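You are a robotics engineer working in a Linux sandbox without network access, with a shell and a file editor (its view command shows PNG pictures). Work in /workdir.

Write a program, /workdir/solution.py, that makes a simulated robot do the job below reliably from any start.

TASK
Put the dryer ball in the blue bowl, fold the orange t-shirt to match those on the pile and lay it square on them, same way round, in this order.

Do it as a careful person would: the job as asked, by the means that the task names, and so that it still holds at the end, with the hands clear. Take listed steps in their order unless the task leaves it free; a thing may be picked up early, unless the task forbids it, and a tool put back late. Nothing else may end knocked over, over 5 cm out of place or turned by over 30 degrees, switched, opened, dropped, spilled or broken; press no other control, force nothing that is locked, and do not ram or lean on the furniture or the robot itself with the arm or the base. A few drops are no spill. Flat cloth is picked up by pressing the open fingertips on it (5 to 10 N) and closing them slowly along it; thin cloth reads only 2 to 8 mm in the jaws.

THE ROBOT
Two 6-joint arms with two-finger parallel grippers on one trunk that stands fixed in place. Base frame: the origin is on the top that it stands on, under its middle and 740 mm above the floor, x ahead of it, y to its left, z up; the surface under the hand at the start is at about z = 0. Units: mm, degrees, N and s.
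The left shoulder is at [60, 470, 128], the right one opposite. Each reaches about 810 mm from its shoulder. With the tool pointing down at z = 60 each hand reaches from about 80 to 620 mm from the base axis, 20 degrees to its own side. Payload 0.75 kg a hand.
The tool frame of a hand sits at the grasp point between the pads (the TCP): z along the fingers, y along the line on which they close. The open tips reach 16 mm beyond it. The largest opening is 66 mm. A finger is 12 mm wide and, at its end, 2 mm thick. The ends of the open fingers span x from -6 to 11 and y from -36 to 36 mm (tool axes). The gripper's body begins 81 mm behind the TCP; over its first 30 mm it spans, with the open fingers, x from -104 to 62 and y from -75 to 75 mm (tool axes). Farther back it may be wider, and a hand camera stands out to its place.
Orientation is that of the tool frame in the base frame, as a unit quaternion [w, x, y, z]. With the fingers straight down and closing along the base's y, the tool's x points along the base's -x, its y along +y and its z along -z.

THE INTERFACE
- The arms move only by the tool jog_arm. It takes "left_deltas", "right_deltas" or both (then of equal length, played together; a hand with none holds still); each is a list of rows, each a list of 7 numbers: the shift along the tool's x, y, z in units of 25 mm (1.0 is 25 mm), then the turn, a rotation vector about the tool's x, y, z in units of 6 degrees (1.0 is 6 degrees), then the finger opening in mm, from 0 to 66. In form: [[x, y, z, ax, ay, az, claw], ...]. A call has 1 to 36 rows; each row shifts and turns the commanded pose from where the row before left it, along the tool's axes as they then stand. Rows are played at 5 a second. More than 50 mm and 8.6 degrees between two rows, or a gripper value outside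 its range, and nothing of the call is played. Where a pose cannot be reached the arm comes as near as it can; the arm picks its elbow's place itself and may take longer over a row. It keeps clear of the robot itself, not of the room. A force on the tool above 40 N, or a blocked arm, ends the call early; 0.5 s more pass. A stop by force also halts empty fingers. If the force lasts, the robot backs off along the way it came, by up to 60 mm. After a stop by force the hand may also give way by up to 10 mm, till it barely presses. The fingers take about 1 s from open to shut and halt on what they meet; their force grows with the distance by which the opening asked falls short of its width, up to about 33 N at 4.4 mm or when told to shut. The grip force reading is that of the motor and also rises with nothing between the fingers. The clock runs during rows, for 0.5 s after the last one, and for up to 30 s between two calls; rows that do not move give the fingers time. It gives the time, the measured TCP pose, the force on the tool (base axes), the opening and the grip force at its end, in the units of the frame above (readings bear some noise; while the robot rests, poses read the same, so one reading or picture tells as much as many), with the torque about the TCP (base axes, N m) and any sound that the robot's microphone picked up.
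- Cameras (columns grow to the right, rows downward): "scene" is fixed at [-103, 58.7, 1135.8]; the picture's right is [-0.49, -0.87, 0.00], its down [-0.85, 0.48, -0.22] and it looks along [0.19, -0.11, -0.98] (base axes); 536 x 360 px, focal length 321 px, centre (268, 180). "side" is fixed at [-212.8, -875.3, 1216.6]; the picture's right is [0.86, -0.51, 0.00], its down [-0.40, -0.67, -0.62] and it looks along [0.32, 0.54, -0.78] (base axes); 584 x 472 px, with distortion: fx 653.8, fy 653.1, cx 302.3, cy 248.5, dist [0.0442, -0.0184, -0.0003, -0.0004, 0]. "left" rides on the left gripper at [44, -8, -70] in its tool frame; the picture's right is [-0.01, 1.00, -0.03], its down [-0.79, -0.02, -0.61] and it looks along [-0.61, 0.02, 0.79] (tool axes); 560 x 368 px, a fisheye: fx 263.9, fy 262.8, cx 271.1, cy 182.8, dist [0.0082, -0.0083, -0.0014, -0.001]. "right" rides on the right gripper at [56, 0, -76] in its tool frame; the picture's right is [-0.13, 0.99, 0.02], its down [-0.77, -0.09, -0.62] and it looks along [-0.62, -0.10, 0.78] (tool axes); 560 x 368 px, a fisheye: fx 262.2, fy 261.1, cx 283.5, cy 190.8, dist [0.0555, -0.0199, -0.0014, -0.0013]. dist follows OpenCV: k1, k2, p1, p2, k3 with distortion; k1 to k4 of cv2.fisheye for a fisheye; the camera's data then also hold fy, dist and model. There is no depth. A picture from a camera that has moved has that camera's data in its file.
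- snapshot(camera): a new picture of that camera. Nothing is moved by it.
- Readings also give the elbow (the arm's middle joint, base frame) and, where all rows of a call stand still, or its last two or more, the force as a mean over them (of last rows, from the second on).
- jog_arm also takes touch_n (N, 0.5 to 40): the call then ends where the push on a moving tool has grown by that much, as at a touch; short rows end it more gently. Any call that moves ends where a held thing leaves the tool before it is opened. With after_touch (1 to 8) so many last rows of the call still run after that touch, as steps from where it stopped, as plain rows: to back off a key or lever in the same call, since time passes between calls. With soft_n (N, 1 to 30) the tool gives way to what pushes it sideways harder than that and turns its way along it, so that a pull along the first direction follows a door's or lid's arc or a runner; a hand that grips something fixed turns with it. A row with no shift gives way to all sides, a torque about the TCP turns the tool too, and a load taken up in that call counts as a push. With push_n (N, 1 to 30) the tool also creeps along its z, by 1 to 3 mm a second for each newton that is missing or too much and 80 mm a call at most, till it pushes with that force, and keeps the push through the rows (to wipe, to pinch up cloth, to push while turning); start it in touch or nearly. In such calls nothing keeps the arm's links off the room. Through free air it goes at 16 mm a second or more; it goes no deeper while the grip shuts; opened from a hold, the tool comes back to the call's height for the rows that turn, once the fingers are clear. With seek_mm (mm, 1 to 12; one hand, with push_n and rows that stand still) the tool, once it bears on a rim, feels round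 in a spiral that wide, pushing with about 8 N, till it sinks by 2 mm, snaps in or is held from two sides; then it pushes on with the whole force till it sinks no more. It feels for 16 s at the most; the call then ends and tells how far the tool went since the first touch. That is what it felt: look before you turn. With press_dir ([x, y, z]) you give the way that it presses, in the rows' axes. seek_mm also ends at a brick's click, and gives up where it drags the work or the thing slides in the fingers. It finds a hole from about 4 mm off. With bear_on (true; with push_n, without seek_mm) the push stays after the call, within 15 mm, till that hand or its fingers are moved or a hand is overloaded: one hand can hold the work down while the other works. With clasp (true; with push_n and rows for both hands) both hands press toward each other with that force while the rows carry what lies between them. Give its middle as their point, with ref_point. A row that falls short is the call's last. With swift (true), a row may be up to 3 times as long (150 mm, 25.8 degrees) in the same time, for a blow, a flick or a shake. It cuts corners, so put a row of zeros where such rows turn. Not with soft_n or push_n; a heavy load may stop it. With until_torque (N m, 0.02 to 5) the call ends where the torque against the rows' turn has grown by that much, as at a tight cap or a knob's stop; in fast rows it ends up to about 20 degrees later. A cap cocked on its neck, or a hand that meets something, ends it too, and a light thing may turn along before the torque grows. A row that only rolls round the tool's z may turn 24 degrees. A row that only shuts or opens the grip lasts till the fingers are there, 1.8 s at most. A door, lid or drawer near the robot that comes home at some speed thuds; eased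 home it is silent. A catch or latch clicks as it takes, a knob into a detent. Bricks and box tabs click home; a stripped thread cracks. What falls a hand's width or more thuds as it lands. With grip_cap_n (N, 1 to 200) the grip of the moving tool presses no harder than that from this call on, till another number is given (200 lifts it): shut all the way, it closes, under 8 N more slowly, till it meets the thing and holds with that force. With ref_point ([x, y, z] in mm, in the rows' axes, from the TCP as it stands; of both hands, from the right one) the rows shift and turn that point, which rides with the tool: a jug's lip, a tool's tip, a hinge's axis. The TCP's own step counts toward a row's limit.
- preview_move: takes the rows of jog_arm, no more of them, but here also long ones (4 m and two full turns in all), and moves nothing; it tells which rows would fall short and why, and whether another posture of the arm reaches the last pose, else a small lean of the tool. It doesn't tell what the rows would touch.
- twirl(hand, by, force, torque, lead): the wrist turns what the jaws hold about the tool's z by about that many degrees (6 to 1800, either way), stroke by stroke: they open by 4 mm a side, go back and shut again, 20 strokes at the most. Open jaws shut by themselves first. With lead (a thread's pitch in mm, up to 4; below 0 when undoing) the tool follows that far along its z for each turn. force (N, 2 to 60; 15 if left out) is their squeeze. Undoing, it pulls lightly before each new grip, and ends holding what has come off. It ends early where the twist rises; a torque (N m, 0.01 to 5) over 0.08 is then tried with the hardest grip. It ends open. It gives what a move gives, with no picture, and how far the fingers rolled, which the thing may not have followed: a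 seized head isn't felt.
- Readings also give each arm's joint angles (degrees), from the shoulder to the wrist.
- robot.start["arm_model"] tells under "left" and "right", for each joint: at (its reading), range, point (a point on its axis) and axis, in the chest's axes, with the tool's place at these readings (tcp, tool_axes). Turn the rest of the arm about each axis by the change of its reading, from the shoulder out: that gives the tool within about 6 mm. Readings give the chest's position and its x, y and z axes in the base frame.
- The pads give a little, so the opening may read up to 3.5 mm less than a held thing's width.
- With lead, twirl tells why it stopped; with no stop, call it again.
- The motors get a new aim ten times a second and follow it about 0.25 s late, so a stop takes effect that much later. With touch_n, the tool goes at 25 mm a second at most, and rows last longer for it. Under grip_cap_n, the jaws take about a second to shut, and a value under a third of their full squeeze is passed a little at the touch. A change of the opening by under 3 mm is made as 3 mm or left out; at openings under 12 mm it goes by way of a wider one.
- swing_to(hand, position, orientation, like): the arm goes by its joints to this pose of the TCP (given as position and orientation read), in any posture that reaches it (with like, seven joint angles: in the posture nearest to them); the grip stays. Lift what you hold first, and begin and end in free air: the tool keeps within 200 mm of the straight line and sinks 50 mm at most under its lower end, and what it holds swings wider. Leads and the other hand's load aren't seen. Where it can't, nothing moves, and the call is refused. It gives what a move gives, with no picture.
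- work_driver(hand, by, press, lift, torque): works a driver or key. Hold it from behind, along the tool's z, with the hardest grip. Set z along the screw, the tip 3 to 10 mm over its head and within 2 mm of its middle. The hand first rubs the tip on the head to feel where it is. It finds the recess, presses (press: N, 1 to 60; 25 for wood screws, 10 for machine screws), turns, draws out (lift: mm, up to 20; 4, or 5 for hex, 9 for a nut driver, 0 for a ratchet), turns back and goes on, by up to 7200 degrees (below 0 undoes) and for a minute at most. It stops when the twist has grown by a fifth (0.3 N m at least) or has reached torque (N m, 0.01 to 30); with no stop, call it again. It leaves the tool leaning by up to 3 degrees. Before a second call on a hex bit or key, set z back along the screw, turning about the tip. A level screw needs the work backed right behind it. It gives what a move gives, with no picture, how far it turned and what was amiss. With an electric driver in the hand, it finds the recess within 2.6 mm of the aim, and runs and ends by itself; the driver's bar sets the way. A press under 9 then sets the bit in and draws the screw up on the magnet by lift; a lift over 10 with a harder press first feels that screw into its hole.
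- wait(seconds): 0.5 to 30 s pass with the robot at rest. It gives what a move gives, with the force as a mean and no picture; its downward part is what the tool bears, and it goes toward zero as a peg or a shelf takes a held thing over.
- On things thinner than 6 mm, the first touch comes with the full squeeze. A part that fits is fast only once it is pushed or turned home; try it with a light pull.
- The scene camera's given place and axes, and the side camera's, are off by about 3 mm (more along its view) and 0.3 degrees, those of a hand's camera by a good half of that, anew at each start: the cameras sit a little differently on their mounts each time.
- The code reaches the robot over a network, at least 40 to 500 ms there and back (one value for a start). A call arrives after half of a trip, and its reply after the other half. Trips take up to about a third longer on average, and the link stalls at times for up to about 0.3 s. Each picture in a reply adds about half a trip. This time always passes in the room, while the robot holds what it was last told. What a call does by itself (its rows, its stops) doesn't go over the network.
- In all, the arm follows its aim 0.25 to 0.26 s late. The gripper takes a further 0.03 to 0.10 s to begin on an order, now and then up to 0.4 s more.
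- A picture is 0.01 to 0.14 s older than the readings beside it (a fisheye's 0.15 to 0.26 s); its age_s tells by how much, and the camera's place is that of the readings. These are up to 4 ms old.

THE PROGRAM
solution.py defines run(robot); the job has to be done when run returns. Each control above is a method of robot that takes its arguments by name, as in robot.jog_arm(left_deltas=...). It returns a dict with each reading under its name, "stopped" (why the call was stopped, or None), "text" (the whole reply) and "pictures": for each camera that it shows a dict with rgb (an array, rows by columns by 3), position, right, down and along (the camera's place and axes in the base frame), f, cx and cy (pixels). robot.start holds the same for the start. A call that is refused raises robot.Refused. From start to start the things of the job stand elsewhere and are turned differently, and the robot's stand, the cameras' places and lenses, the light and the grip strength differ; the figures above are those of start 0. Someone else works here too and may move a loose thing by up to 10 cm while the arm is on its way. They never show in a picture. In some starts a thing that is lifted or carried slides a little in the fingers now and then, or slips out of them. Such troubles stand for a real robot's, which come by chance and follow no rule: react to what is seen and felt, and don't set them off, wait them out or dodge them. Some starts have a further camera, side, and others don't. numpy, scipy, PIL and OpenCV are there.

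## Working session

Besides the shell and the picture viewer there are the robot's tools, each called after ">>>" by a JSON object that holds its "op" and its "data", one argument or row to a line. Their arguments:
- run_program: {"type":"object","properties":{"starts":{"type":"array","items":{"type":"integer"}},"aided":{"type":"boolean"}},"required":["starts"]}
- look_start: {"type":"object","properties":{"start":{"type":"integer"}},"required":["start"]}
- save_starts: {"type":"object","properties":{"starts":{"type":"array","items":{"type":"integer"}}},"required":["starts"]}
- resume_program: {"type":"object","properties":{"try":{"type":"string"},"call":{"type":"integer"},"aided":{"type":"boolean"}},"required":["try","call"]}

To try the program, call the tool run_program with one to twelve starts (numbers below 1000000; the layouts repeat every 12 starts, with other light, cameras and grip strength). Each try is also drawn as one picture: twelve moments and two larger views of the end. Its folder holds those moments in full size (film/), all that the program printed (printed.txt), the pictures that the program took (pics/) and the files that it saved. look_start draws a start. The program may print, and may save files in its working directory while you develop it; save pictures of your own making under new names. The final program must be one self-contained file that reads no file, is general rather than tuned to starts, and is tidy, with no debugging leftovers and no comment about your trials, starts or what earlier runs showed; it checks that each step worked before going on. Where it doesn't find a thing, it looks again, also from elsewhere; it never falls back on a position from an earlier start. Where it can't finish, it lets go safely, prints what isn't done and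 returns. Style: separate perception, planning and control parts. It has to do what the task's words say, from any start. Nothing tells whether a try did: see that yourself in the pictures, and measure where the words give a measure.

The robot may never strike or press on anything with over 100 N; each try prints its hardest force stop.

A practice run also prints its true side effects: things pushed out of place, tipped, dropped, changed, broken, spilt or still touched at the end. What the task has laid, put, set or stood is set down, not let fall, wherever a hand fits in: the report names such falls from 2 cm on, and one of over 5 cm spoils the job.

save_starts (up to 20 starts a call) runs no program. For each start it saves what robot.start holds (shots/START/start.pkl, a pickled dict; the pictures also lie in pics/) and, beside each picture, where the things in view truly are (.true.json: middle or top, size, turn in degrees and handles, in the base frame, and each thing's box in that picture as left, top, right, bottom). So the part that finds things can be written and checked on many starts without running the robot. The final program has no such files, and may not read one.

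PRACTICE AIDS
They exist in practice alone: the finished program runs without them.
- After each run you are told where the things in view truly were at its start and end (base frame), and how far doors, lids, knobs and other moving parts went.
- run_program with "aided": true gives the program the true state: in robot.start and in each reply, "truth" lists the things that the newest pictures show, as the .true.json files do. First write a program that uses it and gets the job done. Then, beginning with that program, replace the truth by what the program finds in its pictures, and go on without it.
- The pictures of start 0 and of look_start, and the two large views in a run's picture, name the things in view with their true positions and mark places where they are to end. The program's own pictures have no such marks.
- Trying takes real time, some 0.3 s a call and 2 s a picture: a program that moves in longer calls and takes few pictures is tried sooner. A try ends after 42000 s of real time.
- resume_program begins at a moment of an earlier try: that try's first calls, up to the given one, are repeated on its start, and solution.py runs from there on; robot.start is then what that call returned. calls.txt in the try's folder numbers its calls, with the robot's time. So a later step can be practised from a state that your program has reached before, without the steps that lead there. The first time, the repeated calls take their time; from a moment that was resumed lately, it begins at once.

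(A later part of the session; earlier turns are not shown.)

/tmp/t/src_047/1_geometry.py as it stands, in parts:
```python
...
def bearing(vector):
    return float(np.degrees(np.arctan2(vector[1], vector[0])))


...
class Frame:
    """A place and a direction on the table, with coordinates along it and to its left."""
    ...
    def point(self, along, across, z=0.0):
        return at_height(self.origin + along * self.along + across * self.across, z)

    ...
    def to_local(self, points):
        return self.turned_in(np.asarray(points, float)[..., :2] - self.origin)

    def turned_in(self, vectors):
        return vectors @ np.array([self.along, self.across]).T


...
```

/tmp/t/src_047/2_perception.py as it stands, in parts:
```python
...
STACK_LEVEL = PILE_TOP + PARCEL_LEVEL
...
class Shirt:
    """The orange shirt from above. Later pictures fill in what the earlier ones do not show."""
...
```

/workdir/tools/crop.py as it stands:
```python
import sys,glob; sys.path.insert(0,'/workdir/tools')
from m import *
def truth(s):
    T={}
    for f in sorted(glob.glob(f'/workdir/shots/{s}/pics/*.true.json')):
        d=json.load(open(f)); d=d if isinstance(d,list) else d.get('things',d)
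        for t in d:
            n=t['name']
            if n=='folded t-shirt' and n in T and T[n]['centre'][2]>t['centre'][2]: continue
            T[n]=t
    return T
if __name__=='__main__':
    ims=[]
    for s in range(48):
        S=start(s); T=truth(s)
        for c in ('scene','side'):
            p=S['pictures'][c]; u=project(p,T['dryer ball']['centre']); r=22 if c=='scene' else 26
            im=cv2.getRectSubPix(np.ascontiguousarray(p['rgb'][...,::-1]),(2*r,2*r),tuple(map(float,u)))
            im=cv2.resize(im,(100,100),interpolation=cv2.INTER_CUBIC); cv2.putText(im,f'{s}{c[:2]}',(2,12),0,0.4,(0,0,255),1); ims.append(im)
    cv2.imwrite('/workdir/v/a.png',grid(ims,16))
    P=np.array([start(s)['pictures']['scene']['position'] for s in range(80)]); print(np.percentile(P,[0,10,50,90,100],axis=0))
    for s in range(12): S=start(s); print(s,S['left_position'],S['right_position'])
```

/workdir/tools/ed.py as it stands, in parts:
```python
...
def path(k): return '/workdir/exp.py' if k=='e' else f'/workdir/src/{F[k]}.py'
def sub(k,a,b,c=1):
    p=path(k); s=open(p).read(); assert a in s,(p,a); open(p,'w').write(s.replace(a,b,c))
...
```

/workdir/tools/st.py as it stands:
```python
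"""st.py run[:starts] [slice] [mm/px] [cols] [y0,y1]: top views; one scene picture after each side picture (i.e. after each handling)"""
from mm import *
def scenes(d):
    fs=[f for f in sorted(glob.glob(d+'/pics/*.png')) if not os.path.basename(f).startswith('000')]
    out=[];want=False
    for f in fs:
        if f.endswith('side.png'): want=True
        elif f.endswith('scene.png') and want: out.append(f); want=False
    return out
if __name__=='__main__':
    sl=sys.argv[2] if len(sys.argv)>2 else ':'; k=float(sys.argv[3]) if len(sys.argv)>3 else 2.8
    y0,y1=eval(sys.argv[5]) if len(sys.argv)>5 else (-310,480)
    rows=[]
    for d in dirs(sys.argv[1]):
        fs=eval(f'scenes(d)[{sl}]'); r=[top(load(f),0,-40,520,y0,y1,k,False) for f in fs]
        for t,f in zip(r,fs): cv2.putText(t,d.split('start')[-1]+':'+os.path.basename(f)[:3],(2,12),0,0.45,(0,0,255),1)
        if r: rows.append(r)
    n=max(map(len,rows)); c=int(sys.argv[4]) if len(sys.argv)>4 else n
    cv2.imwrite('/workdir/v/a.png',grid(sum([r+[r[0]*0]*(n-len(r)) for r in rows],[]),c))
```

```bash
cd /workdir; sed -n 1,110p src/2_perception.py; sed -n 192,375p src/2_perception.py; cat src/x_debug.py
```

```text
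# ======================================================================================
# Perception
# ======================================================================================

CELL = 2.0
GRID_ORIGIN = np.array([-240.0, -620.0])
GRID = GRID_ORIGIN + CELL * np.moveaxis(np.indices((430, 620)), 0, -1)
CLOTH_LEVEL, PARCEL_LEVEL, BOWL_RIM, PILE_TOP = 4.0, 14.0, 40.0, 60.0
STACK_LEVEL = PILE_TOP + PARCEL_LEVEL
# How far the pile's rounded edges reach beyond the flat top that is measured.
PILE_RIM = 8.0

Outline = namedtuple("Outline", "points normals")
Body = namedtuple("Body", "frame width match")


def sampled(image, pixels):
    pixels = pixels.astype(np.float32)
    return cv2.remap(image, pixels[..., 0], pixels[..., 1], cv2.INTER_LINEAR)


def level_points(xs, ys, z):
    x, y = np.meshgrid(xs, ys, indexing="ij")
    return np.dstack([x, y, np.full(x.shape, z)]).astype(float)


def balanced(picture):
    """The image relative to the table's colour: that of the pale, grey spots between the arms."""
    pixels = picture.project(level_points(range(-150, 440, 10), range(-520, 520, 10), 0))
    colours = sampled(picture.rgb, pixels)[picture.shows(pixels)]
    colours = colours[np.ptp(colours, axis=1) < 0.3 * colours.max(axis=1)]
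    if len(colours) < 10:
        return picture.rgb / 190
    light = colours.sum(axis=1)
    return picture.rgb / np.median(colours[light > 0.7 * np.percentile(light, 97)], axis=0)


def from_above(picture, z):
    """The picture redrawn on the grid for things at height z, and the cells that it shows."""
    pixels = picture.project(np.dstack([GRID, np.full(GRID.shape[:2], z)]))
    return sampled(balanced(picture), pixels), picture.shows(pixels)


def pale(colours, least):
    return (colours.min(axis=-1) > least) & (np.ptp(colours, axis=-1) < 0.22 * colours.max(axis=-1))


def deep_blue(colours):
    red, green, blue = np.moveaxis(colours, -1, 0)
    return (blue > 1.35 * red + 0.05) & (blue > 1.2 * green) & (blue > 0.35)


def teal(colours):
    red, green, blue = np.moveaxis(colours, -1, 0)
    return (green > 1.3 * red + 0.05) & (blue > 1.2 * red) & (blue < 1.3 * green)


def orange(colours):
    """Where the colours are at least half way from the table's to the shirt's."""
    red, green, blue = np.moveaxis(colours, -1, 0)
    warmth = (red - blue) / (red + 0.05)
    core = (warmth > 0.33) & (red > 1.1 * green) & (red > 0.6)
    level = np.median(warmth[core]) if core.sum() > 50 else 0.6
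    return (warmth > 0.5 * level) & (red > green) & (red > 0.25)


def largest(mask):
    labels, count = ndimage.label(mask)
    return labels == 1 + np.argmax(np.bincount(labels.ravel())[1:]) if count else mask


def border(mask, smoothing=1.5):
    """The outer border of a mask's largest part as (row, column), with its outward normals."""
    contours, _ = cv2.findContours(mask.astype(np.uint8), cv2.RETR_EXTERNAL, cv2.CHAIN_APPROX_NONE)
    cells = max(contours, key=cv2.contourArea)[:, 0, ::-1].astype(float)
    tangents = ndimage.gaussian_filter1d(cells, 2.5 * smoothing, axis=0, order=1, mode="wrap")
    normals = tangents[:, ::-1] * [1, -1]
    normals /= np.maximum(np.linalg.norm(normals, axis=1, keepdims=True), 1e-9)
    cells = ndimage.gaussian_filter1d(cells, smoothing, axis=0, mode="wrap")
    return Outline(cells + 0.5 * normals, normals)


def outline_of(mask):
    cells, normals = border(mask)
    return Outline(GRID_ORIGIN + CELL * cells, normals)


def area(mask):
    return mask.sum() * CELL**2


def whole_patch(mask, seen, least_area):
    """The largest patch of a mask with its holes filled, unless it is small or partly unseen."""
    patch = ndimage.binary_fill_holes(largest(ndimage.binary_opening(mask & seen, iterations=2)))
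    cut_off = (ndimage.binary_dilation(patch, iterations=2) & ~seen).any()
    return None if cut_off or area(patch) < least_area else patch


def box_around(mask, toward):
    """The rectangle that a mask's straight edges follow, its length roughly toward a bearing."""
    points, normals = outline_of(mask)
    facing = np.degrees(np.arctan2(normals[:, 1], normals[:, 0]))
    angle = cv2.minAreaRect(points.astype(np.float32))[2]
    for _ in range(3):
        misses = wrapped(facing - angle, 90)
        angle += np.average(misses, weights=np.exp(-(misses / 14) ** 2))
    frame = Frame((0, 0), toward + wrapped(angle - toward, 90))
    low, high = np.percentile(frame.to_local(points), [2, 98], axis=0)
    return Box(Frame(frame.to_world((low + high) / 2), frame.angle), *(high - low))

    return area(ndimage.binary_opening(inside, iterations=3)) > 800


def find_pile(picture):
    """The pile's top shirt, with its frame pointing from the collar to the fold."""
    colours, seen = from_above(picture, PILE_TOP)
    stack = whole_patch(teal(colours), seen, 30000)
    if stack is None:
        return None
    light = colours[..., 1]
    top = whole_patch(stack & (light > 0.75 * np.median(light[stack])), seen, 28000)
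    if top is None or area(top & pale(colours, 0.7)) < 500:
        return None
    toward_print = GRID[top & pale(colours, 0.7)].mean(axis=0) - GRID[top].mean(axis=0)
    pile = box_around(top, bearing(toward_print))
    return pile if area(top) > 0.87 * pile.length * pile.width else None


def find_front_edge(picture):
    """A frame on the table's front edge, pointing outward."""
    colours = balanced(picture)
    distances, angles = np.arange(380, 600, 2), np.arange(-10, 10.1, 0.5)
    votes = np.zeros((len(angles), len(distances)))
    for row, angle in zip(votes, angles):
        points = level_points(distances, range(-500, 500, 8), 0)
        points[..., :2] = Frame((0, 0), angle).to_world(points[..., :2])
        pixels = picture.project(points)
        strip, seen = sampled(colours, pixels), picture.shows(pixels)
        step = np.abs(strip[6:] - strip[:-6]).max(axis=2)
        valid = seen[6:] & seen[:-6] & pale(strip[:-6], 0.7)
        row[3:-3] = (np.tanh(step / 0.1) * valid).sum(axis=1) / (valid.sum(axis=1) + 30)
    votes = ndimage.gaussian_filter(votes, 1.0)
    angle, distance = np.unravel_index(np.argmax(votes), votes.shape)
    edge = Frame(distances[distance] * heading(angles[angle]), angles[angle])
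    return edge if votes.max() > 0.35 else None


class Shirt:
    """The orange shirt from above. Later pictures fill in what the earlier ones do not show."""

    def __init__(self, pictures, z=CLOTH_LEVEL):
        cloth, white, known = np.zeros((3, *GRID.shape[:2]), bool)
        near = (np.abs(GRID[..., 1]) < 590) & (GRID[..., 0] > -150)
        for picture in pictures:
            colours, seen = from_above(picture, z)
            fresh = seen & (colours.max(axis=2) > 0.45) & ~ndimage.binary_erosion(known, iterations=2)
            cloth |= fresh & orange(colours * near[..., None])
            white |= fresh & pale(colours, 0.85)
            known |= fresh
        cloth = largest(ndimage.binary_opening(cloth))
        self.mask = ndimage.binary_fill_holes(cloth)
        self.area = area(self.mask)
        self.white = white
        self.outline = outline_of(self.mask) if self.mask.any() else None
        unknown = ndimage.binary_opening(~known & ~self.mask, iterations=8)
        self.cut_off = GRID[self.mask & ndimage.binary_dilation(unknown, iterations=3)]

    @property
    def middle(self):
        return GRID[self.mask].mean(axis=0)

    def distance(self, points):
        cells = np.moveaxis((points[..., :2] - GRID_ORIGIN) / CELL, -1, 0)
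        gaps = CELL * ndimage.distance_transform_edt(~self.mask)
        return ndimage.map_coordinates(gaps, cells, order=0, mode="nearest")

    def extent(self, point, direction):
        """How far the cloth goes from a point on it toward a bearing."""
        line = point[:2] + np.outer(np.arange(600), heading(direction))
        covered = ndimage.map_coordinates(self.mask, ((line - GRID_ORIGIN) / CELL).T, order=0)
        return float(np.argmin(covered))

    def half_width(self, frame, along, side):
        return self.extent(frame.point(along, 0), frame.angle + 90 * side)

    def centre_line(self, frame, *stations):
        """A frame through the cloth's middle at two stations along another frame."""
        first, last = (frame.point(at, (self.half_width(frame, at, 1) - self.half_width(frame, at, -1)) / 2)
                       for at in stations)
        return Frame(first, bearing(last - first))

    def far_end(self, frame):
        """Where the middle of the cloth's far end lies in a frame that runs along the cloth."""
        along, across = frame.to_local(GRID[self.mask]).T
        end = along[np.abs(across) < 100].max(initial=0)
        sides = across[along > end - 65]
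        return end, np.clip((sides.min(initial=0) + sides.max(initial=0)) / 2, -10, 10)


def has_moved(picture, colour, z, mask):
    """Whether a thing's colour shows well outside the cells that it covered."""
    colours, seen = from_above(picture, z)
    distance = CELL * ndimage.distance_transform_edt(~mask)
    patch = largest(ndimage.binary_opening(colour(colours * (distance < 110)[..., None]) & seen))
    return area(patch & (distance > 12)) > 1000


def shirt_edge_rays(picture):
    """Rays of a hand camera to where the shirt borders on the bare table."""
    colours = cv2.GaussianBlur(balanced(picture), (0, 0), 1.0)
    cloth = ndimage.binary_opening(orange(colours), iterations=2)
    table = pale(colours, 0.55) & ~cloth
    edge = cloth & ~ndimage.binary_erosion(cloth, border_value=1)
    edge &= ndimage.binary_dilation(ndimage.binary_erosion(table, iterations=2), iterations=5)
    pixels = np.argwhere(edge)[::3, ::-1]
    return picture.rays(pixels) if len(pixels) else np.zeros((0, 3))


def fit_body(outline, widths=(265, 345), length=200):
    """The hem and the two sides next to it: a frame at the hem's middle, toward the neck."""
    steps = np.linalg.norm(outline.points - np.roll(outline.points, 1, axis=0), axis=1)
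    best = None
    for angle in np.arange(0.0, 360.0, 1.0):
        frame = Frame((0, 0), angle)
        along, across = frame.to_local(outline.points).T
        facing = frame.turned_in(outline.normals)
        hem = (facing[:, 0] < -0.85) & (along < along.min() + 40)
        if hem.sum() < 20:
            continue
        start = np.median(along[hem])
        beside = along < start + length
        sides = [beside & (sign * facing[:, 1] > 0.85) for sign in (1, -1)]
        if min(side.sum() for side in sides) < 15:
            continue
        left, right = (np.median(across[side]) for side in sides)
        if not widths[0] < left - right < widths[1]:
            continue
        stray = beside & ((across > left + 20) | (across < right - 20))
        misses = np.select([hem, *sides], [along - start, across - left, across - right], 1e3)
        matched = steps @ np.where(stray, -1.0, 1 / (1 + (misses / 10) ** 2))
        match = matched / (left - right + 2 * length)
        if best is None or match > best.match:
            best = Body(Frame(frame.point(start, (left + right) / 2), angle), left - right, match)
    return best


def find_sleeves(outline):
    """Frames at the two cuffs of a heap, pointing out of the sleeves.

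    A dropped shirt fans out between two straight flanks, and each of them ends in a sleeve.
    """
    def flank_length(angle):
        out = outline.points @ heading(angle)
        return np.sum((out > out.max() - 12) & (outline.normals @ heading(angle) > 0.9))

    lengths = {angle: flank_length(angle) for angle in range(0, 360, 4)}
    flanks = max(((angle, (angle + spread) % 360) for angle in lengths for spread in range(96, 144, 4)),
                 key=lambda pair: lengths[pair[0]] * lengths[pair[1]])
    cuffs = []
    for angle, sign in zip(flanks, (1, -1)):
        frame = Frame((0, 0), angle - 90 * sign)
        along, out = (frame.to_local(outline.points) * [1, sign]).T
        end = along[out > out.max() - 32].max()
        cuffs.append(Frame(frame.point(end, sign * (out.max() - 23)), frame.angle))
    return cuffs


def find_corner(shirt, hem, direction):
    """A frame on the hem's corner that lies farthest in a direction, pointing out of the cloth."""
    points = shirt.outline.points[hem.to_local(shirt.outline.points)[:, 0] < 110]
    corner = points[np.argmax(points @ direction)]
    cloth = GRID[shirt.mask & (np.linalg.norm(GRID - corner, axis=-1) < 45)]
    return Frame(corner, bearing(corner - cloth.mean(axis=0)))


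def lies_spread(shirt, body):
    """Whether the shirt lies flat and face down, at full length, with its hem toward the robot."""
    flat = body.match > 0.78 and shirt.area > 1.2 * body.width**2
    return flat and abs(body.frame.angle) < 15 and area(shirt.white & shirt.mask) < 800


def flares(shirt, body, side):
    """Whether the hem's corner lies outside the fold on one side of the shirt."""
    frame = body.frame
    corner = find_corner(shirt, frame, side * frame.across - 0.35 * frame.along)
    return side * frame.to_local(corner.origin)[1] > shirt.half_width(frame, 200, side) + 22


def shows_front(shirt, parcel):
    """Whether the folded shirt's print is on top, and toward the end that its frame points to."""
    printed = shirt.white & (parcel.distance(GRID) < -25)
    return area(printed) > 800 and parcel.frame.to_local(GRID[printed].mean(axis=0))[0] > 0


# ---------------- development only
import os,time,pickle,builtins,traceback
np.set_printoptions(suppress=True,precision=1,linewidth=200)
def log(*a):
    with open('log.txt','a') as f: builtins.print(*a,file=f)
START=int(os.getcwd().split('start')[-1].split('_')[0]) if 'start' in os.getcwd() else 0
PICS={}
class Spy:
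    def __init__(s,robot):
        s.r=robot; s.start=robot.start; s.Refused=robot.Refused; s.n=0; s.t0=time.time(); s.rig=None; s.truth=[]; s.ball=(0,0,0)
    def __getattr__(s,name):
        def call(**k):
            r=getattr(s.r,name)(**k); s.n+=1
            if name=='snapshot':
                s.truth=r.get('truth',[]); PICS.setdefault(k['camera'],[]).append(s.n)
                for t in s.truth:
                    if t['name'].startswith('orange') and k['camera']=='scene': log('   truth',s.n,np.int_(t['own_corners']).tolist(),'neck',t['neck'],'open',t['lies_open'],'top',t['top_z'],'box',np.int_(t['corners'])[:,:2].tolist())
                    if t['name']=='folded t-shirt' and k['camera']=='scene': log('   slab',s.n,*t['centre'],t['yaw'])
                    if t['name']=='dryer ball' and np.linalg.norm(np.subtract(t['centre'],s.ball))>1: s.ball=t['centre']; log('   true ball',t['centre'])
            elif 'time_s' in r and s.rig:
                who='/'.join([f.name for f in traceback.extract_stack()[:-1] if f.name not in('move','_play','travel')][-2:])
                out=[]
                for h,a in s.rig.arms.items():
                    if h+'_deltas' in k or name!='jog_arm':
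                        a.read(r); lean=np.degrees(np.arccos(min(1,-a.reading[1].as_matrix()[2,2])))
                        out.append(f"{h[0]}{np.int_(a.tip.round())} e{np.int_((a.tip-a.goal.tip).round())} F{np.int_(a.force.round())} w{a.width} L{lean:.0f}")
                log(' '.join(f"[{s.n} {r['time_s']:.0f}s/{time.time()-s.t0:.0f}] {who} {' | '.join(out)}".split()))
                extra=[l for l in r['text'].split('\n') if l and not l.startswith(('time_s','left_','right_','chest','left joints','right joints','stops so'))]
                if extra: log('   !!',extra)
            if s.rig:
                os.makedirs('st',exist_ok=True)
                pickle.dump({h:(a.command,a.opening,a.calibration.offsets,a.calibration.information,a.reading) for h,a in s.rig.arms.items()},open(f'st/{s.n}.pkl','wb'))
            return r
        return call
def resume(robot,tr,n):
    spy=Spy(robot); spy.n=n
    if 'left_position' not in spy.start: spy.start=spy.wait(seconds=0.5)
    rig=Rig(spy); spy.rig=rig
    for h,v in pickle.load(open(f'/workdir/runs/{tr}/st/{n}.pkl','rb')).items():
        a=rig.arms[h]; a.command,a.opening,a.calibration.offsets,a.calibration.information=v[:4]
    job=Job(spy); job.rig=rig; job.arms=rig.arms; return job
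RUN=int(os.path.basename(os.getcwd())[:3]) if os.path.basename(os.getcwd())[:3].isdigit() else 0

Frame.__repr__=lambda f:f'F({f.origin},{f.angle:.1f})'
def after(owner,name,fn):
    old=getattr(owner,name) if owner else globals()[name]
    def new(*a,**k):
        r=old(*a,**k); fn(r,*a); return r
    new.__code__=new.__code__.replace(co_name='move')
    if owner: setattr(owner,name,new)
    else: globals()[name]=new
JOB=[]
def _job(r,j,robot): robot.rig=j.rig; JOB.append(j)
after(Job,'__init__',_job)
def _sb(s,*a): Exception.__init__(s,*a); log('SETBACK',*a,[f.name for f in traceback.extract_stack()[-5:-1]])
Setback.__init__=_sb
after(Job,'free_hands',lambda r,j:log('NOTE free_hands',traceback.format_exc()[-300:].replace('\n',' ')))
after(Job,'search',lambda r,j,f,name,*a:log('found',name,r))
after(Job,'track_pile',lambda r,j:log('shift',r))
after(None,'has_moved',lambda r,p,c,*a:r and log('MOVED',c.__name__))
after(Job,'sight_bowl',lambda r,*a:log('NOTE bowl',r))
after(None,'shifting',lambda r,p,pl,z:log('NOTE drag',pl.origin-p.frame.origin,z))
after(None,'ball_turn',lambda r,h,b,*a:log('   ball yaw',wrapped(yaw_of(r)-reach_bearing(h,b.centre))))
after(None,'fit_body',lambda r,*a:log('body',r))
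after(None,'reach_beyond',lambda r,*a:log('   beyond',r))
_let=Rig.let_go
def _lg(s,h):
    who=traceback.extract_stack()[-2].name
    if who=='take': log('MISS')
    elif 'side' in s.robot.start['pictures']: s.picture('side')
    _let(s,h)
Rig.let_go=_lg
real_run=run
def run(robot):
    try: go(Spy(robot))
    except Exception as e: log('FAIL',traceback.format_exc()); print('FAIL',repr(e)[:90])
```

```bash
cd /workdir; grep -l "NOTE drag.* 74" runs/*/log.txt | head -20; cat tools/ed.py; cat /tmp/t/pl.py | head -60
```

```text
runs/047_start320/log.txt
import os
F={'g':'1_geometry','q':'2_perception','p':'3_planning','c':'4_control','t':'5_task','x':'x_debug'}
def path(k): return '/workdir/exp.py' if k=='e' else f'/workdir/src/{F[k]}.py'
def sub(k,a,b,c=1):
    p=path(k); s=open(p).read(); assert a in s,(p,a); open(p,'w').write(s.replace(a,b,c))
def between(k,a,b,new):
    p=path(k); s=open(p).read(); i=s.index(a); j=s.index(b,i+1) if b else len(s); open(p,'w').write(s[:i]+new+s[j:])
import sys; sys.path[:0]=['/workdir','/workdir/tools']
from crop import *
from fake import Fake
import solution as S, time, pickle
S.log=lambda *a:0
EDGE=[(480,-2.5),(452,-6),(468,2),(462,5),(470,-2.5),(468,0),(472,-3.5),(490,-1),(456,-2.5),(458,1),(460,.5),(462,1)]
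class Sh(S.Shirt):
    def __init__(s,F,poly):
        m=np.zeros(S.GRID.shape[:2],np.uint8); cv2.fillPoly(m,[np.int32((F.to_world(poly)-S.GRID_ORIGIN)/2)[:,::-1]],1); s.mask=m>0; s.outline=S.outline_of(s.mask)
FULL=np.r_[S.SHIRT_SHAPE,S.SHIRT_SHAPE[::-1]*[1,-1]]; rect=lambda a,b,w:np.array([(a,w),(b,w),(b,-w),(a,-w)],float)
ALL=[]
for k in range(13):
    T=truth(k)
    if k==12: EDGE.append((462,5)); T={'enamel bowl':dict(centre=[384.,-358]),'folded t-shirt':dict(centre=[243.,160],yaw=106)}
    room=S.Room(S.Frame((EDGE[k][0],0),EDGE[k][1]),S.Round(np.array(T['enamel bowl']['centre'][:2]),60),S.Box(S.Frame(T['folded t-shirt']['centre'],T['folded t-shirt']['yaw']-90),214,177))
    rig=S.Rig(Fake(k,[])); rig.park(); out=[]
    def go(name,H):
        try:
            g=H.grips
            rig.travel({h:x[0] for h,x in g.items()}); L=lambda:[int(np.degrees(np.arccos(min(1,-rig.arms[h].command[1].as_matrix()[2,2])))) for h in S.HANDS]; a=L()
            if 0: a+=[int(np.degrees((rig.arms[h].command[1]*g[h][0].turn.inv()).magnitude())) for h in S.HANDS]+[int(x[0].opening) for x in g.values()]
            rig.move(g)
            for h in g:
                r=[S.Posture(h,*c[0]).roll for c in rig._legs(h,g[h][-1:]+H.paths[h])]
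                if np.abs(np.diff(r)).max()>170: out.append(f'WRAP {h} {np.int_(r)}')
            rig.move(H.paths)
            out.append(f'{name}{a}{L()}'.replace(' ','')); rig.let_go(g); rig.park()
        except S.Setback as e: out.append(f'{name} FAIL {e}')
    d0=room.slide_for_room(); home=room.pile; out.append(f'crowd {room.crowding(room.folding_place()):.0f} d0={d0}'); room=S.Room(room.edge,room.bowl,S.slid(home,0,d0)); pl=room.folding_place(); 0
    sh=Sh(S.Frame((400,0),180),rect(0,290,157)); go('s2',S.spreading(sh,0,S.fit_body(sh.outline),room))
    sh=Sh(pl,FULL)
    for h in S.HANDS: go('f',S.sleeve_fold(sh,0,S.Body(pl,312,1),h,room))
    fl=np.array([(0,0),(0,95),(30,140),(120,90),(415,90)],float); sh=Sh(pl,np.r_[fl,fl[::-1]*[1,-1]])
    for h in S.HANDS: go('c',S.corner_fold(sh,0,S.Body(pl,312,1),h,room))
    sh=Sh(pl,rect(0,415,92)); H=S.drawing_in(sh,0,S.Body(pl,312,1),lambda h,w:S.clears_trunk(h,*w[:3])); P=S.half_fold(H.grips,S.Frame(pl.point(320,0),pl.angle)); go('h',H._replace(paths={h:H.paths[h]+P[h] for h in P}))
    sh=Sh(pl,rect(115,345,90)); hang=165; parcel=S.box_around(sh.mask,0); R=rig.arms['right'].command_for
    S.log=lambda *a:out.append(np.round(a[1:])); d=S.slide_for_reach(room.pile,d0,parcel,hang,R); S.log=lambda *a:0; pile=S.slid(room.pile,d0,d)
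    for p,a,b in ((home,0,d0),(room.pile,d0,d),(pile,d,0)):
        if a!=b: w=S.sliding(p,a,b); out.append(int(w[0].opening)); rig.travel({'left':w[0]}); rig.move({'left':w}); rig.park()
    H=S.lifting(sh,0,parcel,hang); by=S.reach_beyond(pile,parcel,hang,R); P=S.stacking({h:p[-1] for h,p in H.paths.items()},parcel,hang,pile,by)
    go('t',H._replace(paths={h:H.paths[h]+P[h] for h in P}))
    out.append(d); st=lambda n,P:go(n,S.Handling({h:p[:1] for h,p in P.items()},{h:p[1:] for h,p in P.items()}))
    st('fl',S.flattening(S.Body(pl.moved(-12),295,1))); out.append([S.clears_trunk(h,*p[0][:3]) for h,p in S.flattening(S.Body(pl.moved(-12),295,1)).items()]); st('sm',S.smoothing({h:p[-1] for h,p in P.items()})); st('sh',S.shifting(pile,pile.frame.moved(10,10),74)); w=S.making_way(parcel,hang,room.with_pile(pile)); out.append(int(np.linalg.norm(parcel.frame.origin-w.origin))); st('dr',S.shifting(parcel,w,14))
    print(k,pl,pile.frame,*out)
```

```bash
cd /workdir; grep -h "PROF final" runs/043_*/log.txt runs/047_*/log.txt runs/042_*/log.txt; grep -n "NOTE drag.* 74" -B3 -A12 runs/047_start320/log.txt | cut -c1-200; cat /tmp/t/v5.py; ls runs | tail -8; cat exp.py
```

```text
PROF final L240 W194 a6 [-8  1]
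PROF final L221 W188 a-1 [0 2]
PROF final L221 W189 a-2 [  0 -11]
PROF final L236 W204 a-3 [ 0 -7]
PROF final L232 W189 a2 [-3 -6]
PROF final L224 W205 a-3 [0 2]
PROF final L221 W186 a4 [-4 -2]
PROF final L228 W197 a-1 [-11   0]
PROF final L228 W183 a-2 [-14  -2]
PROF final L217 W186 a0 [ 6 -4]
PROF final L229 W187 a4 [-8 -7]
PROF final L229 W180 a-4 [-10  -4]
PROF final L232 W184 a-6 [-1 -1]
PROF final L233 W184 a1 [0 5]
PROF final L244 W207 a-8 [ 9 -8]
PROF final L233 W194 a3 [-7  6]
PROF final L229 W174 a-7 [-10   5]
PROF final L231 W195 a-5 [-3  6]
PROF final L227 W175 a-2 [2 1]
PROF final L239 W192 a2 [-1  8]
PROF final L236 W177 a3 [-2  2]
PROF final L232 W189 a-4 [ 0 -2]
PROF final L221 W179 a-3 [-7  1]
PROF final L236 W186 a-2 [-6  6]
PROF final L227 W186 a1 [-1  0]
PROF final L375 W349 a-11 [ -77 -344]
PROF final L219 W194 a1 [ 0 -7]
PROF final L223 W192 a-1 [ 1 -1]
PROF final L208 W215 a-37 [ -39 -276]
PROF final L239 W192 a4 [-4  0]
PROF final L231 W205 a-1 [-1 -5]
PROF final L239 W186 a4 [-10   0]
PROF final L240 W203 a-1 [-13   5]
PROF final L220 W198 a1 [3 6]
PROF final L231 W185 a5 [-11   8]
PROF final L234 W197 a3 [-1  3]
175-[203 372s/1626] stack/stroke l[277 386 73] e[-3 -7 5] F[-5 -4 4] w0.0 L35 | r[238 271 73] e[ 0 6 19] F[-1 1 8] w0.0 L53
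176-[204 373s/1653] stack/stroke l[276 387 130] e[-1 1 -2] F[ 0 0 -5] w0.0 L35 | r[238 271 99] e[ 0 1 -32] F[ 3 18 -3] w0.0 L53
177-[205 380s/1660] look_at_shirt/park l[336 500 198] e[-4 0 0] F[-6 -1 -3] w0.0 L1 | r[ 336 -498 196] e[-4 2 -2] F[-5 1 -4] w0.0 L2
178:NOTE drag [ -4.9 -15.3] 74.0
179-[207 386s/1665] square_up/stroke l[373 359 134] e[-4 2 2] F[-8 1 -3] w0.0 L16 | r[236 283 129] e[ 0 -2 -3] F[ -1 -14 1] w0.0 L64
180-[208 388s/1679] stroke/press l[379 356 73] e[-2 1 5] F[ 2 -1 3] w0.0 L16 | r[237 290 77] e[ 1 2 22] F[-2 -6 10] w0.0 L66
181-[209 389s/1697] stroke/press l[380 356 70] e[-1 0 5] F[1 0 6] w0.0 L16
182-[210 391s/1726] square_up/stroke l[374 338 69] e[1 5 4] F[2 1 6] w0.0 L16 | r[227 270 73] e[-2 6 18] F[0 0 8] w0.0 L53
183-[211 393s/1753] square_up/stroke l[371 337 127] e[-4 -1 -5] F[ 1 0 -4] w0.0 L17 | r[230 268 106] e[ 2 -2 -26] F[ 2 19 -2] w0.0 L56
184-[212 398s/1757] look_at_shirt/park l[336 498 194] e[-4 -2 -4] F[ 4 0 -2] w0.0 L2 | r[ 336 -499 195] e[-4 1 -3] F[-3 0 -4] w0.0 L2
185-shift -88.20959442205454
186-[215 403s/1762] put_pile_back/slide_pile l[283 164 49] e[-2 -1 4] F[ 0 -1 3] w65.9 L28
187-[216 406s/1765] slide_pile/feel_table l[284 165 30] e[-1 0 5] F[ 0 -1 3] w14.0 L28
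188-[217 407s/1766] slide_pile/feel_table l[284 164 22] e[-1 -1 5] F[ 0 -2 4] w14.0 L28
189-[218 408s/1766] slide_pile/feel_table l[284 164 18] e[-1 -1 4] F[ 0 -1 4] w14.0 L28
190-[219 409s/1767] slide_pile/feel_table l[284 164 16] e[-1 -1 5] F[ 0 -1 4] w14.0 L28
import sys; sys.path.insert(0,'/workdir/tools')
from st import *
d='/workdir/runs/'+sys.argv[1]; a,b=int(sys.argv[2]),int(sys.argv[3]); ims=[]
for f in sorted(glob.glob(d+'/pics/*.png')):
    n=int(os.path.basename(f)[:3])
    if a<=n<=b:
        t=cv2.imread(f) if 'scene' not in f else top(load(f),10,-40,500,-330,480,1.5,False)
        t=cv2.resize(t,(450,300),interpolation=cv2.INTER_AREA); cv2.putText(t,os.path.basename(f)[:-4],(2,12),0,0.45,(0,0,255),1); ims.append(t)
cv2.imwrite('/workdir/v/a.png',grid(ims,4))
047_start317
047_start318
047_start319
047_start320
047_start321
047_start322
047_start323
048_start314
def prof(name,sh,F,levels):
    log('PROF',name,*[f"{sh.extent(F.point(a,0),F.angle+90):.0f}+{sh.extent(F.point(a,0),F.angle-90):.0f}" for a in levels])
def final(j):
    rig=j.rig; pile=j.room.pile; rig.park(); rig.picture('side')
    rig.travel({'left':viewpoint('left',np.clip(pile.frame.origin,0,(330,400)))}); rig.picture('left'); log('TOPVIEW',len(PICS['left'])); f=j.locate_stacked_shirt()
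    prof(f'final L{f.length:.0f} W{f.width:.0f} a{f.frame.angle-pile.frame.angle:.0f} {np.int_(pile.frame.to_local(f.frame.origin))}',j.shirt,pile.frame,())
after(None,'drawing_in',lambda r,sh,d,b,f:prof('strip',sh,b.frame,(25,200,340)))
after(Job,'locate_parcel',lambda r,j:prof(f'parcel L{r.length:.0f} W{r.width:.0f}',j.shirt,r.frame,()))
def go(robot):
    real_run(robot); final(JOB[0])
INSET,PULL=0,20
def lifting(shirt, deeper, parcel, hang):
    parcel = box_around(shirt.mask, parcel.frame.angle)
    held = parcel.frame.moved(hang - parcel.length / 2)
    grips = side_grips(shirt, held, 9 + deeper / 6)
    return Handling(grips, {
        hand: [Waypoint(held.point(-back * hang, across, up * hang),
                        rolled(hand, held.angle, roll, lean), speed=140)
               for back, up, roll, lean in ((0.2, 0.55, 45, 45), (0.7, 1, 85, 55))]
        for hand, across in taut(grips, held, PULL).items()})
def go(robot):
    j=resume(robot.r,'047_start314',202); JOB.insert(0,j); rig=j.rig; rig.robot.rig=rig
    j.survey(); pile=j.room.pile; j.body=Body(Frame((80,10),1),312,1)
    parcel=j.locate_parcel(); hang=parcel.length-63-INSET
    H=j.take(lambda cloth,deeper:lifting(cloth,deeper,parcel,hang),PARCEL_LEVEL,4)
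    def pics():
        for c in ('side','left','right','scene'): rig.picture(c)
    pics(); rig.move({h:p[:1] for h,p in H.paths.items()}); pics(); rig.move({h:p[1:] for h,p in H.paths.items()}); pics()
    P=stacking({h:p[-1] for h,p in H.paths.items()},parcel,hang,pile,34)
    rig.move({h:p[:1] for h,p in P.items()}); pics(); rig.move({h:p[1:4] for h,p in P.items()}); pics(); rig.move({h:p[4:] for h,p in P.items()})
    holds={h:p[-1] for h,p in P.items()}
    rig.catch_up(pile.frame.along); rig.let_go(HANDS); rig.stroke(smoothing(holds))
    final(j)
```

```bash
cd /workdir; cat tools/ev | head -40; tools/ev 047 | cut -c1-220; ls runs/047_start320; grep -c "NOTE drag" runs/03[5-9]*/log.txt runs/04*/log.txt | grep -v ":0" | tr '\n' ' '
```

```text
#!/bin/sh
for d in /workdir/runs/$1_start*; do echo ${d##*start} $(grep -h '^MISS\|^MOVED\|^SETBACK\|^excess\|^lifted\|^shift\|^FAIL\|^NOTE' $d/log.txt | sed -E 's/([0-9])\.[0-9]*/\1/g' | cut -c1-90 | tr '\n' ';'); done
312 NOTE bowl [ 2 12];MISS;shift -0;shift -94;shift -94;shift -5;
313 NOTE bowl [ 7 -8];shift -0;shift -40;shift -40;shift -0;
314 NOTE bowl [ 0 -6];shift -0;NOTE drag [ 0 -19] 14;shift -69;SETBACK the folded t-shirt's edges do not match the pile's ['run', 'attempt', 'persist', ';NOTE free_hands Traceback (most recent call last): File "solution.
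315 NOTE bowl [0 5];shift -1;SETBACK the folded t-shirt's edges do not match the pile's ['run', 'attempt', 'persist', ';NOTE free_hands Traceback (most recent call last): File "solution.py", line 1421, in per;shift -1;
316 NOTE bowl [-7 -1];SETBACK a move was cut short (stopped in row 3 (left hand): the held thing left the tool; ;shift 0;shift -44;SETBACK the folded t-shirt's edges do not match the pile's ['run', 'attempt', 'persist', 
317 NOTE bowl [2 0];shift -0;shift -27;shift -27;shift -2;
318 NOTE bowl [-4 -4];shift 11;shift -95;shift -95;shift 2;
319 NOTE bowl [-4 -0];MISS;shift 0;shift -98;shift -98;shift -0;
320 NOTE bowl [-16 -2];shift 0;shift -88;NOTE drag [ -4 -15] 74;shift -88;shift -1;
321 NOTE bowl [ 4 -7 ];shift -5;shift -5;
322 NOTE bowl [15 -9];SETBACK a move was cut short (stopped in row 4 (right hand): the held thing left the tool;;NOTE free_hands ~~~^^^^^^^^^^^^^^^ File "solution.py", line 1306, in _play raise (Sl;shift -0;shift -0;
323 NOTE bowl [-1 11];shift -0;NOTE drag [ 2 -23] 14;shift -62;shift -62;shift -2;
calls.txt
film
film.png
log.txt
pics
printed.txt
solution.py
st
runs/038_start264/log.txt:1 runs/038_start265/log.txt:2 runs/038_start269/log.txt:2 runs/038_start273/log.txt:2 runs/038_start275/log.txt:1 runs/039_start278/log.txt:1 runs/039_start283/log.txt:1 runs/039_start287/log.txt:1 runs/042_start295/log.txt:2 runs/042_start299/log.txt:1 runs/043_start302/log.txt:1 runs/043_start304/log.txt:1 runs/043_start307/log.txt:1 runs/047_start314/log.txt:1 runs/047_start320/log.txt:1 runs/047_start323/log.txt:1 
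```

```bash
cd /workdir; ls -d runs/04[4568]*; tail -32 runs/046*/log.txt | cut -c1-170; for s in 312 313 316 317 318 319 320 321 322 323; do grep -B1 "stack/catch_up" runs/047_start$s/log.txt | cut -c1-150 | sed 's/.*stack\///'; done
```

```text
runs/044_start309
runs/045_start309
runs/046_start309
runs/048_start314
[194 285s/131] run/go l[198 332 121] e[ 0 -3 3] F[ 5 -4 4] w4.8 L20 | r[195 206 121] e[-4 2 3] F[0 3 3] w5.2 L39
   truth 196 [[215, 264, 103], [202, 308, 108], [236, 237, 95], [217, 264, 118]] neck [164.0, 272.0, 80.0] open 0.21 top 135.0 box [[157, 203], [336, 175], [337, 348], [1
   slab 196 204.0 274.0 50.0 92.0
   slab 196 196.0 268.0 29.0 93.0
   slab 196 204.0 277.0 8.0 90.0
[197 287s/170] run/go l[153 333 112] e[ 1 -4 2] F[ 4 -6 2] w4.8 L16 | r[150 206 108] e[ -3 1 -14] F[ 0 5 -2] w5.2 L36
   truth 199 [[169, 265, 92], [158, 309, 99], [194, 239, 85], [172, 264, 107]] neck [118.0, 273.0, 69.0] open 0.23 top 127.0 box [[118, 196], [306, 178], [312, 350], [119
   slab 199 204.0 274.0 50.0 92.0
   slab 199 196.0 268.0 29.0 93.0
   slab 199 204.0 277.0 8.0 90.0
[200 289s/202] run/go l[147 334 88] e[ 1 -3 4] F[ 0 -1 4] w4.8 L16 | r[144 207 80] e[-2 2 -4] F[ 2 11 2] w5.2 L37
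   truth 202 [[164, 265, 69], [152, 310, 74], [191, 241, 76], [163, 265, 87]] neck [109.0, 273.0, 62.0] open 0.24 top 104.0 box [[107, 203], [304, 178], [310, 351], [113,
   slab 202 204.0 274.0 50.0 92.0
   slab 202 196.0 268.0 29.0 93.0
   slab 202 204.0 277.0 8.0 90.0
[203 290s/224] go/catch_up l[146 334 87] e[ 0 -3 3] F[ 1 -3 4] w4.8 L16 | r[144 206 79] e[-5 1 -5] F[ 1 10 2] w5.2 L36
[204 292s/250] _lg/let_go l[146 336 86] e[ 0 -1 2] F[ 3 -1 2] w23.6 L15 | r[144 206 77] e[-5 0 -6] F[3 9 1] w24.4 L36
[205 293s/268] _lg/let_go l[144 344 142] e[-2 1 -4] F[ 0 -1 -4] w23.6 L15 | r[145 189 131] e[ -3 -1 -27] F[ 0 1 -5] w24.4 L35
[207 294s/272] go/stroke l[145 316 133] e[-1 1 1] F[0 1 2] w0.0 L15 | r[146 220 126] e[-1 -4 -6] F[ -3 -16 -2] w0.0 L40
[208 296s/285] stroke/press l[149 314 71] e[ 1 -1 3] F[1 0 4] w0.0 L15 | r[146 231 69] e[-1 3 13] F[0 1 8] w0.0 L42
[209 297s/298] stroke/press l[149 313 70] e[ 1 -2 4] F[0 1 7] w0.0 L15
[210 298s/321] go/stroke l[149 341 68] e[ 1 -4 3] F[ 3 -5 3] w0.0 L16 | r[144 215 68] e[-6 8 12] F[ 2 18 7] w0.0 L39
[211 300s/337] go/stroke l[147 342 128] e[-2 0 -4] F[ 0 0 -5] w0.0 L15 | r[144 214 127] e[ 0 -1 -5] F[ -3 -18 -3] w0.0 L36
[212 306s/342] final/park l[336 497 197] e[-4 -3 -1] F[-6 -1 -4] w0.0 L0 | r[ 337 -498 195] e[-3 2 -2] F[-7 0 -4] w0.0 L2
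[214 310s/345] go/final l[202 307 368] e[ 0 3 -3] F[ 0 1 -3] w65.6 L20
TOPVIEW 1
[216 314s/350] look_at_shirt/park l[338 498 202] e[-2 -2 4] F[ 0 -1 3] w65.6 L0
   truth 217 [[162, 258, 65], [153, 303, 64], [189, 235, 77], [160, 258, 79]] neck [94.0, 263.0, 62.0] open 0.27 top 97.0 box [[102, 181], [306, 178], [308, 351], [106, 3
   slab 217 204.0 274.0 50.0 92.0
   slab 217 196.0 268.0 29.0 93.0
   slab 217 204.0 277.0 8.0 90.0
PROF final L232 W187 a-3 [-5 -5]
carry l[302 350 89] e[-2 -7 5] F[ 0 -3 4] w6.7 L39 | r[273 233 85] e[ 4 -1 1] F[ -2 -12 0] w7.4 L49
catch_up l[302 350 88] e[-2 -7 4] F[ 0 -2 4] w6.7 L39 | r[272 234 85] e[ 6 -1 1] F[ -4 -16 -1] w7.4 L49
carry l[245 320 90] e[-3 -5 6] F[ 1 -6 2] w6.7 L36 | r[237 199 76] e[-13 5 -8] F[ 5 22 2] w7.6 L38
catch_up l[245 321 87] e[-7 -5 3] F[-3 -6 0] w6.7 L36 | r[243 200 86] e[-20 6 2] F[-7 -9 -1] w7.3 L39
carry l[251 352 90] e[ 2 -6 6] F[ 0 -3 4] w6.8 L33 | r[227 239 100] e[-2 1 16] F[0 1 2] w4.9 L44
catch_up l[249 353 89] e[ 3 -6 5] F[ 6 -5 0] w7.0 L33 | r[228 238 98] e[-4 1 14] F[-2 -5 1] w4.9 L44
carry l[263 357 88] e[-1 -4 4] F[ 1 -4 3] w6.8 L34 | r[242 231 86] e[-3 1 2] F[2 6 2] w7.2 L44
catch_up l[263 357 87] e[-2 -4 4] F[-1 -4 3] w6.8 L34 | r[241 231 85] e[-7 1 1] F[-4 -8 -1] w7.2 L44
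carry l[286 322 89] e[-2 -2 5] F[ 0 -2 3] w4.8 L40 | r[280 197 83] e[-3 1 -1] F[ 4 11 2] w6.2 L37
catch_up l[286 322 88] e[-4 -1 4] F[-1 -2 3] w4.8 L40 | r[280 197 83] e[-6 1 -1] F[ -6 -10 -1] w6.2 L37
carry l[284 363 88] e[-1 -1 4] F[ 0 -1 4] w5.0 L37 | r[267 233 88] e[-1 0 4] F[0 2 3] w6.8 L45
catch_up l[284 363 87] e[-2 -1 3] F[ 0 -1 3] w5.0 L37 | r[267 233 85] e[-3 0 1] F[ -4 -10 0] w6.8 L45
carry l[272 385 89] e[-3 -4 6] F[-1 -4 2] w6.8 L35 | r[241 262 86] e[5 0 2] F[ 0 -2 1] w6.8 L50
catch_up l[273 385 88] e[-5 -3 4] F[-3 -4 2] w6.8 L35 | r[239 263 84] e[ 8 -2 1] F[ 0 -8 1] w6.8 L50
carry l[159 340 86] e[ 2 -3 2] F[ 0 -4 4] w6.3 L15 | r[153 215 92] e[-2 4 8] F[0 6 4] w6.9 L38
catch_up l[156 339 84] e[ 2 -4 1] F[ 4 -6 2] w6.3 L15 | r[153 215 90] e[-4 4 6] F[0 7 3] w6.9 L38
carry l[238 382 87] e[-3 -5 3] F[ 0 -3 4] w6.4 L26 | r[215 268 98] e[-1 2 14] F[ 0 -3 2] w6.4 L51
catch_up l[239 382 84] e[-5 -4 0] F[-2 -2 3] w6.4 L26 | r[215 268 98] e[-3 3 14] F[0 4 2] w6.4 L51
carry l[228 296 88] e[0 0 4] F[ 2 -1 4] w5.1 L36 | r[235 164 78] e[ 0 0 -6] F[ 4 12 1] w5.1 L39
catch_up l[228 296 87] e[-1 0 3] F[ 1 -1 4] w5.1 L36 | r[235 164 77] e[ 0 -1 -6] F[ 4 12 1] w5.1 L39
```

```bash
cd /workdir; cp /tmp/t/exp_batch.py exp.py; cd tools; cat > /tmp/t/e1.py <<'EOF'
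import sys; sys.path.insert(0,'/workdir/tools')
from ed import *
sub('q','def shows_front(','''def find_fold(picture, expected):
    """A frame on the folded end of the parcel on the pile, if that shows near an expected frame."""
    outline = Shirt([picture], STACK_LEVEL).outline
    if outline is None:
        return None
    along, across = expected.to_local(outline.points).T
    ahead, aside = expected.turned_in(outline.normals).T
    end = (ahead > 0.9) & (np.abs(along) < 40)
    left, right = ((side * aside > 0.9) & (np.abs(along + 45) < 35) for side in (1, -1))
    if end.sum() < 40 or min(left.sum(), right.sum()) < 10:
        return None
    middle = (np.median(across[left]) + np.median(across[right])) / 2
    slope, offset = np.polyfit(across[end] - middle, along[end], 1)
    fold = Frame(expected.point(offset, middle - 45 * slope), expected.angle - bearing((1, slope)))
    return fold if abs(middle) < 30 and abs(slope) < 0.25 else None


def shows_front(''')
EOF
python /tmp/t/e1.py; cd ..; ./mk; ls runs/046_start309/pics runs/048_start314/pics | tr '\n' ' '; head -12 runs/046_start309/log.txt | cut -c1-160; cat tools/st.py | head -30
```

```text
unused ['find_fold', 'START']
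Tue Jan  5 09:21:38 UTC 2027
runs/046_start309/pics: 220_scene.json 220_scene.png 222_side.json 222_side.png 223_scene.json 223_scene.png 225_side.json 225_side.png 226_scene.json 226_scene.png 228_side.json 228_side.png 229_scene.json 229_scene.png 231_side.json 231_side.png 232_scene.json 232_scene.png 234_side.json 234_side.png 235_scene.json 235_scene.png 239_side.json 239_side.png 247_side.json 247_side.png 249_left.json 249_left.png 251_scene.json 251_scene.png  runs/048_start314/pics: 235_scene.json 235_scene.png 236_scene.json 236_scene.png 237_scene.json 237_scene.png 238_scene.json 238_scene.png 239_scene.json 239_scene.png 240_scene.json 240_scene.png 242_scene.json 242_scene.png 243_left.json 243_left.png 244_right.json 244_right.png 248_side.json 248_side.png 249_left.json 249_left.png 250_right.json 250_right.png 251_scene.json 251_scene.png 253_side.json 253_side.png 254_left.json 254_left.png 255_right.json 255_right.png 256_scene.json 256_scene.png 258_side.json 258_side.png 259_left.json 259_left.png 260_right.json 260_right.png 261_scene.json 261_scene.png 263_side.json 263_side.png 264_left.json 264_left.png 265_right.json 265_right.png 266_scene.json 266_scene.png 268_side.json 268_side.png 269_left.json 269_left.png 270_right.json 270_right.png 271_scene.json 271_scene.png 284_side.json 284_side.png 286_left.json 286_left.png 288_scene.json 288_scene.png [188 281s/76] run/go l[306 322 202] e[ 0 -2 2] F[ 6 -1 2] w4.8 L44 | r[302 196 201] e[-4 3 1] F[-2 -2 0] w5.4 L53
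   true ball [237.0, -352.0, 27.0]
   truth 190 [[320, 250, 177], [312, 295, 191], [325, 223, 161], [331, 251, 188]] neck [278.0, 270.0, 174.0] open 0.11 top 231.0 box [[277, 331], [275, 199], [3
   slab 190 204.0 274.0 50.0 92.0
   slab 190 196.0 268.0 29.0 93.0
   slab 190 204.0 277.0 8.0 90.0
[191 283s/102] run/go l[241 328 145] e[-1 -3 2] F[ 5 -2 3] w4.8 L30 | r[236 202 146] e[-6 3 3] F[0 3 2] w5.2 L43
   truth 193 [[257, 258, 125], [244, 303, 133], [270, 231, 113], [262, 259, 139]] neck [211.0, 269.0, 105.0] open 0.17 top 164.0 box [[203, 200], [338, 171], [3
   slab 193 204.0 274.0 50.0 92.0
   slab 193 196.0 268.0 29.0 93.0
   slab 193 204.0 277.0 8.0 90.0
[194 285s/131] run/go l[198 332 121] e[ 0 -3 3] F[ 5 -4 4] w4.8 L20 | r[195 206 121] e[-4 2 3] F[0 3 3] w5.2 L39
"""st.py run[:starts] [slice] [mm/px] [cols] [y0,y1]: top views; one scene picture after each side picture (i.e. after each handling)"""
from mm import *
def scenes(d):
    fs=[f for f in sorted(glob.glob(d+'/pics/*.png')) if not os.path.basename(f).startswith('000')]
    out=[];want=False
    for f in fs:
        if f.endswith('side.png'): want=True
        elif f.endswith('scene.png') and want: out.append(f); want=False
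    return out
if __name__=='__main__':
    sl=sys.argv[2] if len(sys.argv)>2 else ':'; k=float(sys.argv[3]) if len(sys.argv)>3 else 2.8
    y0,y1=eval(sys.argv[5]) if len(sys.argv)>5 else (-310,480)
    rows=[]
    for d in dirs(sys.argv[1]):
        fs=eval(f'scenes(d)[{sl}]'); r=[top(load(f),0,-40,520,y0,y1,k,False) for f in fs]
        for t,f in zip(r,fs): cv2.putText(t,d.split('start')[-1]+':'+os.path.basename(f)[:3],(2,12),0,0.45,(0,0,255),1)
        if r: rows.append(r)
    n=max(map(len,rows)); c=int(sys.argv[4]) if len(sys.argv)>4 else n
    cv2.imwrite('/workdir/v/a.png',grid(sum([r+[r[0]*0]*(n-len(r)) for r in rows],[]),c))
```

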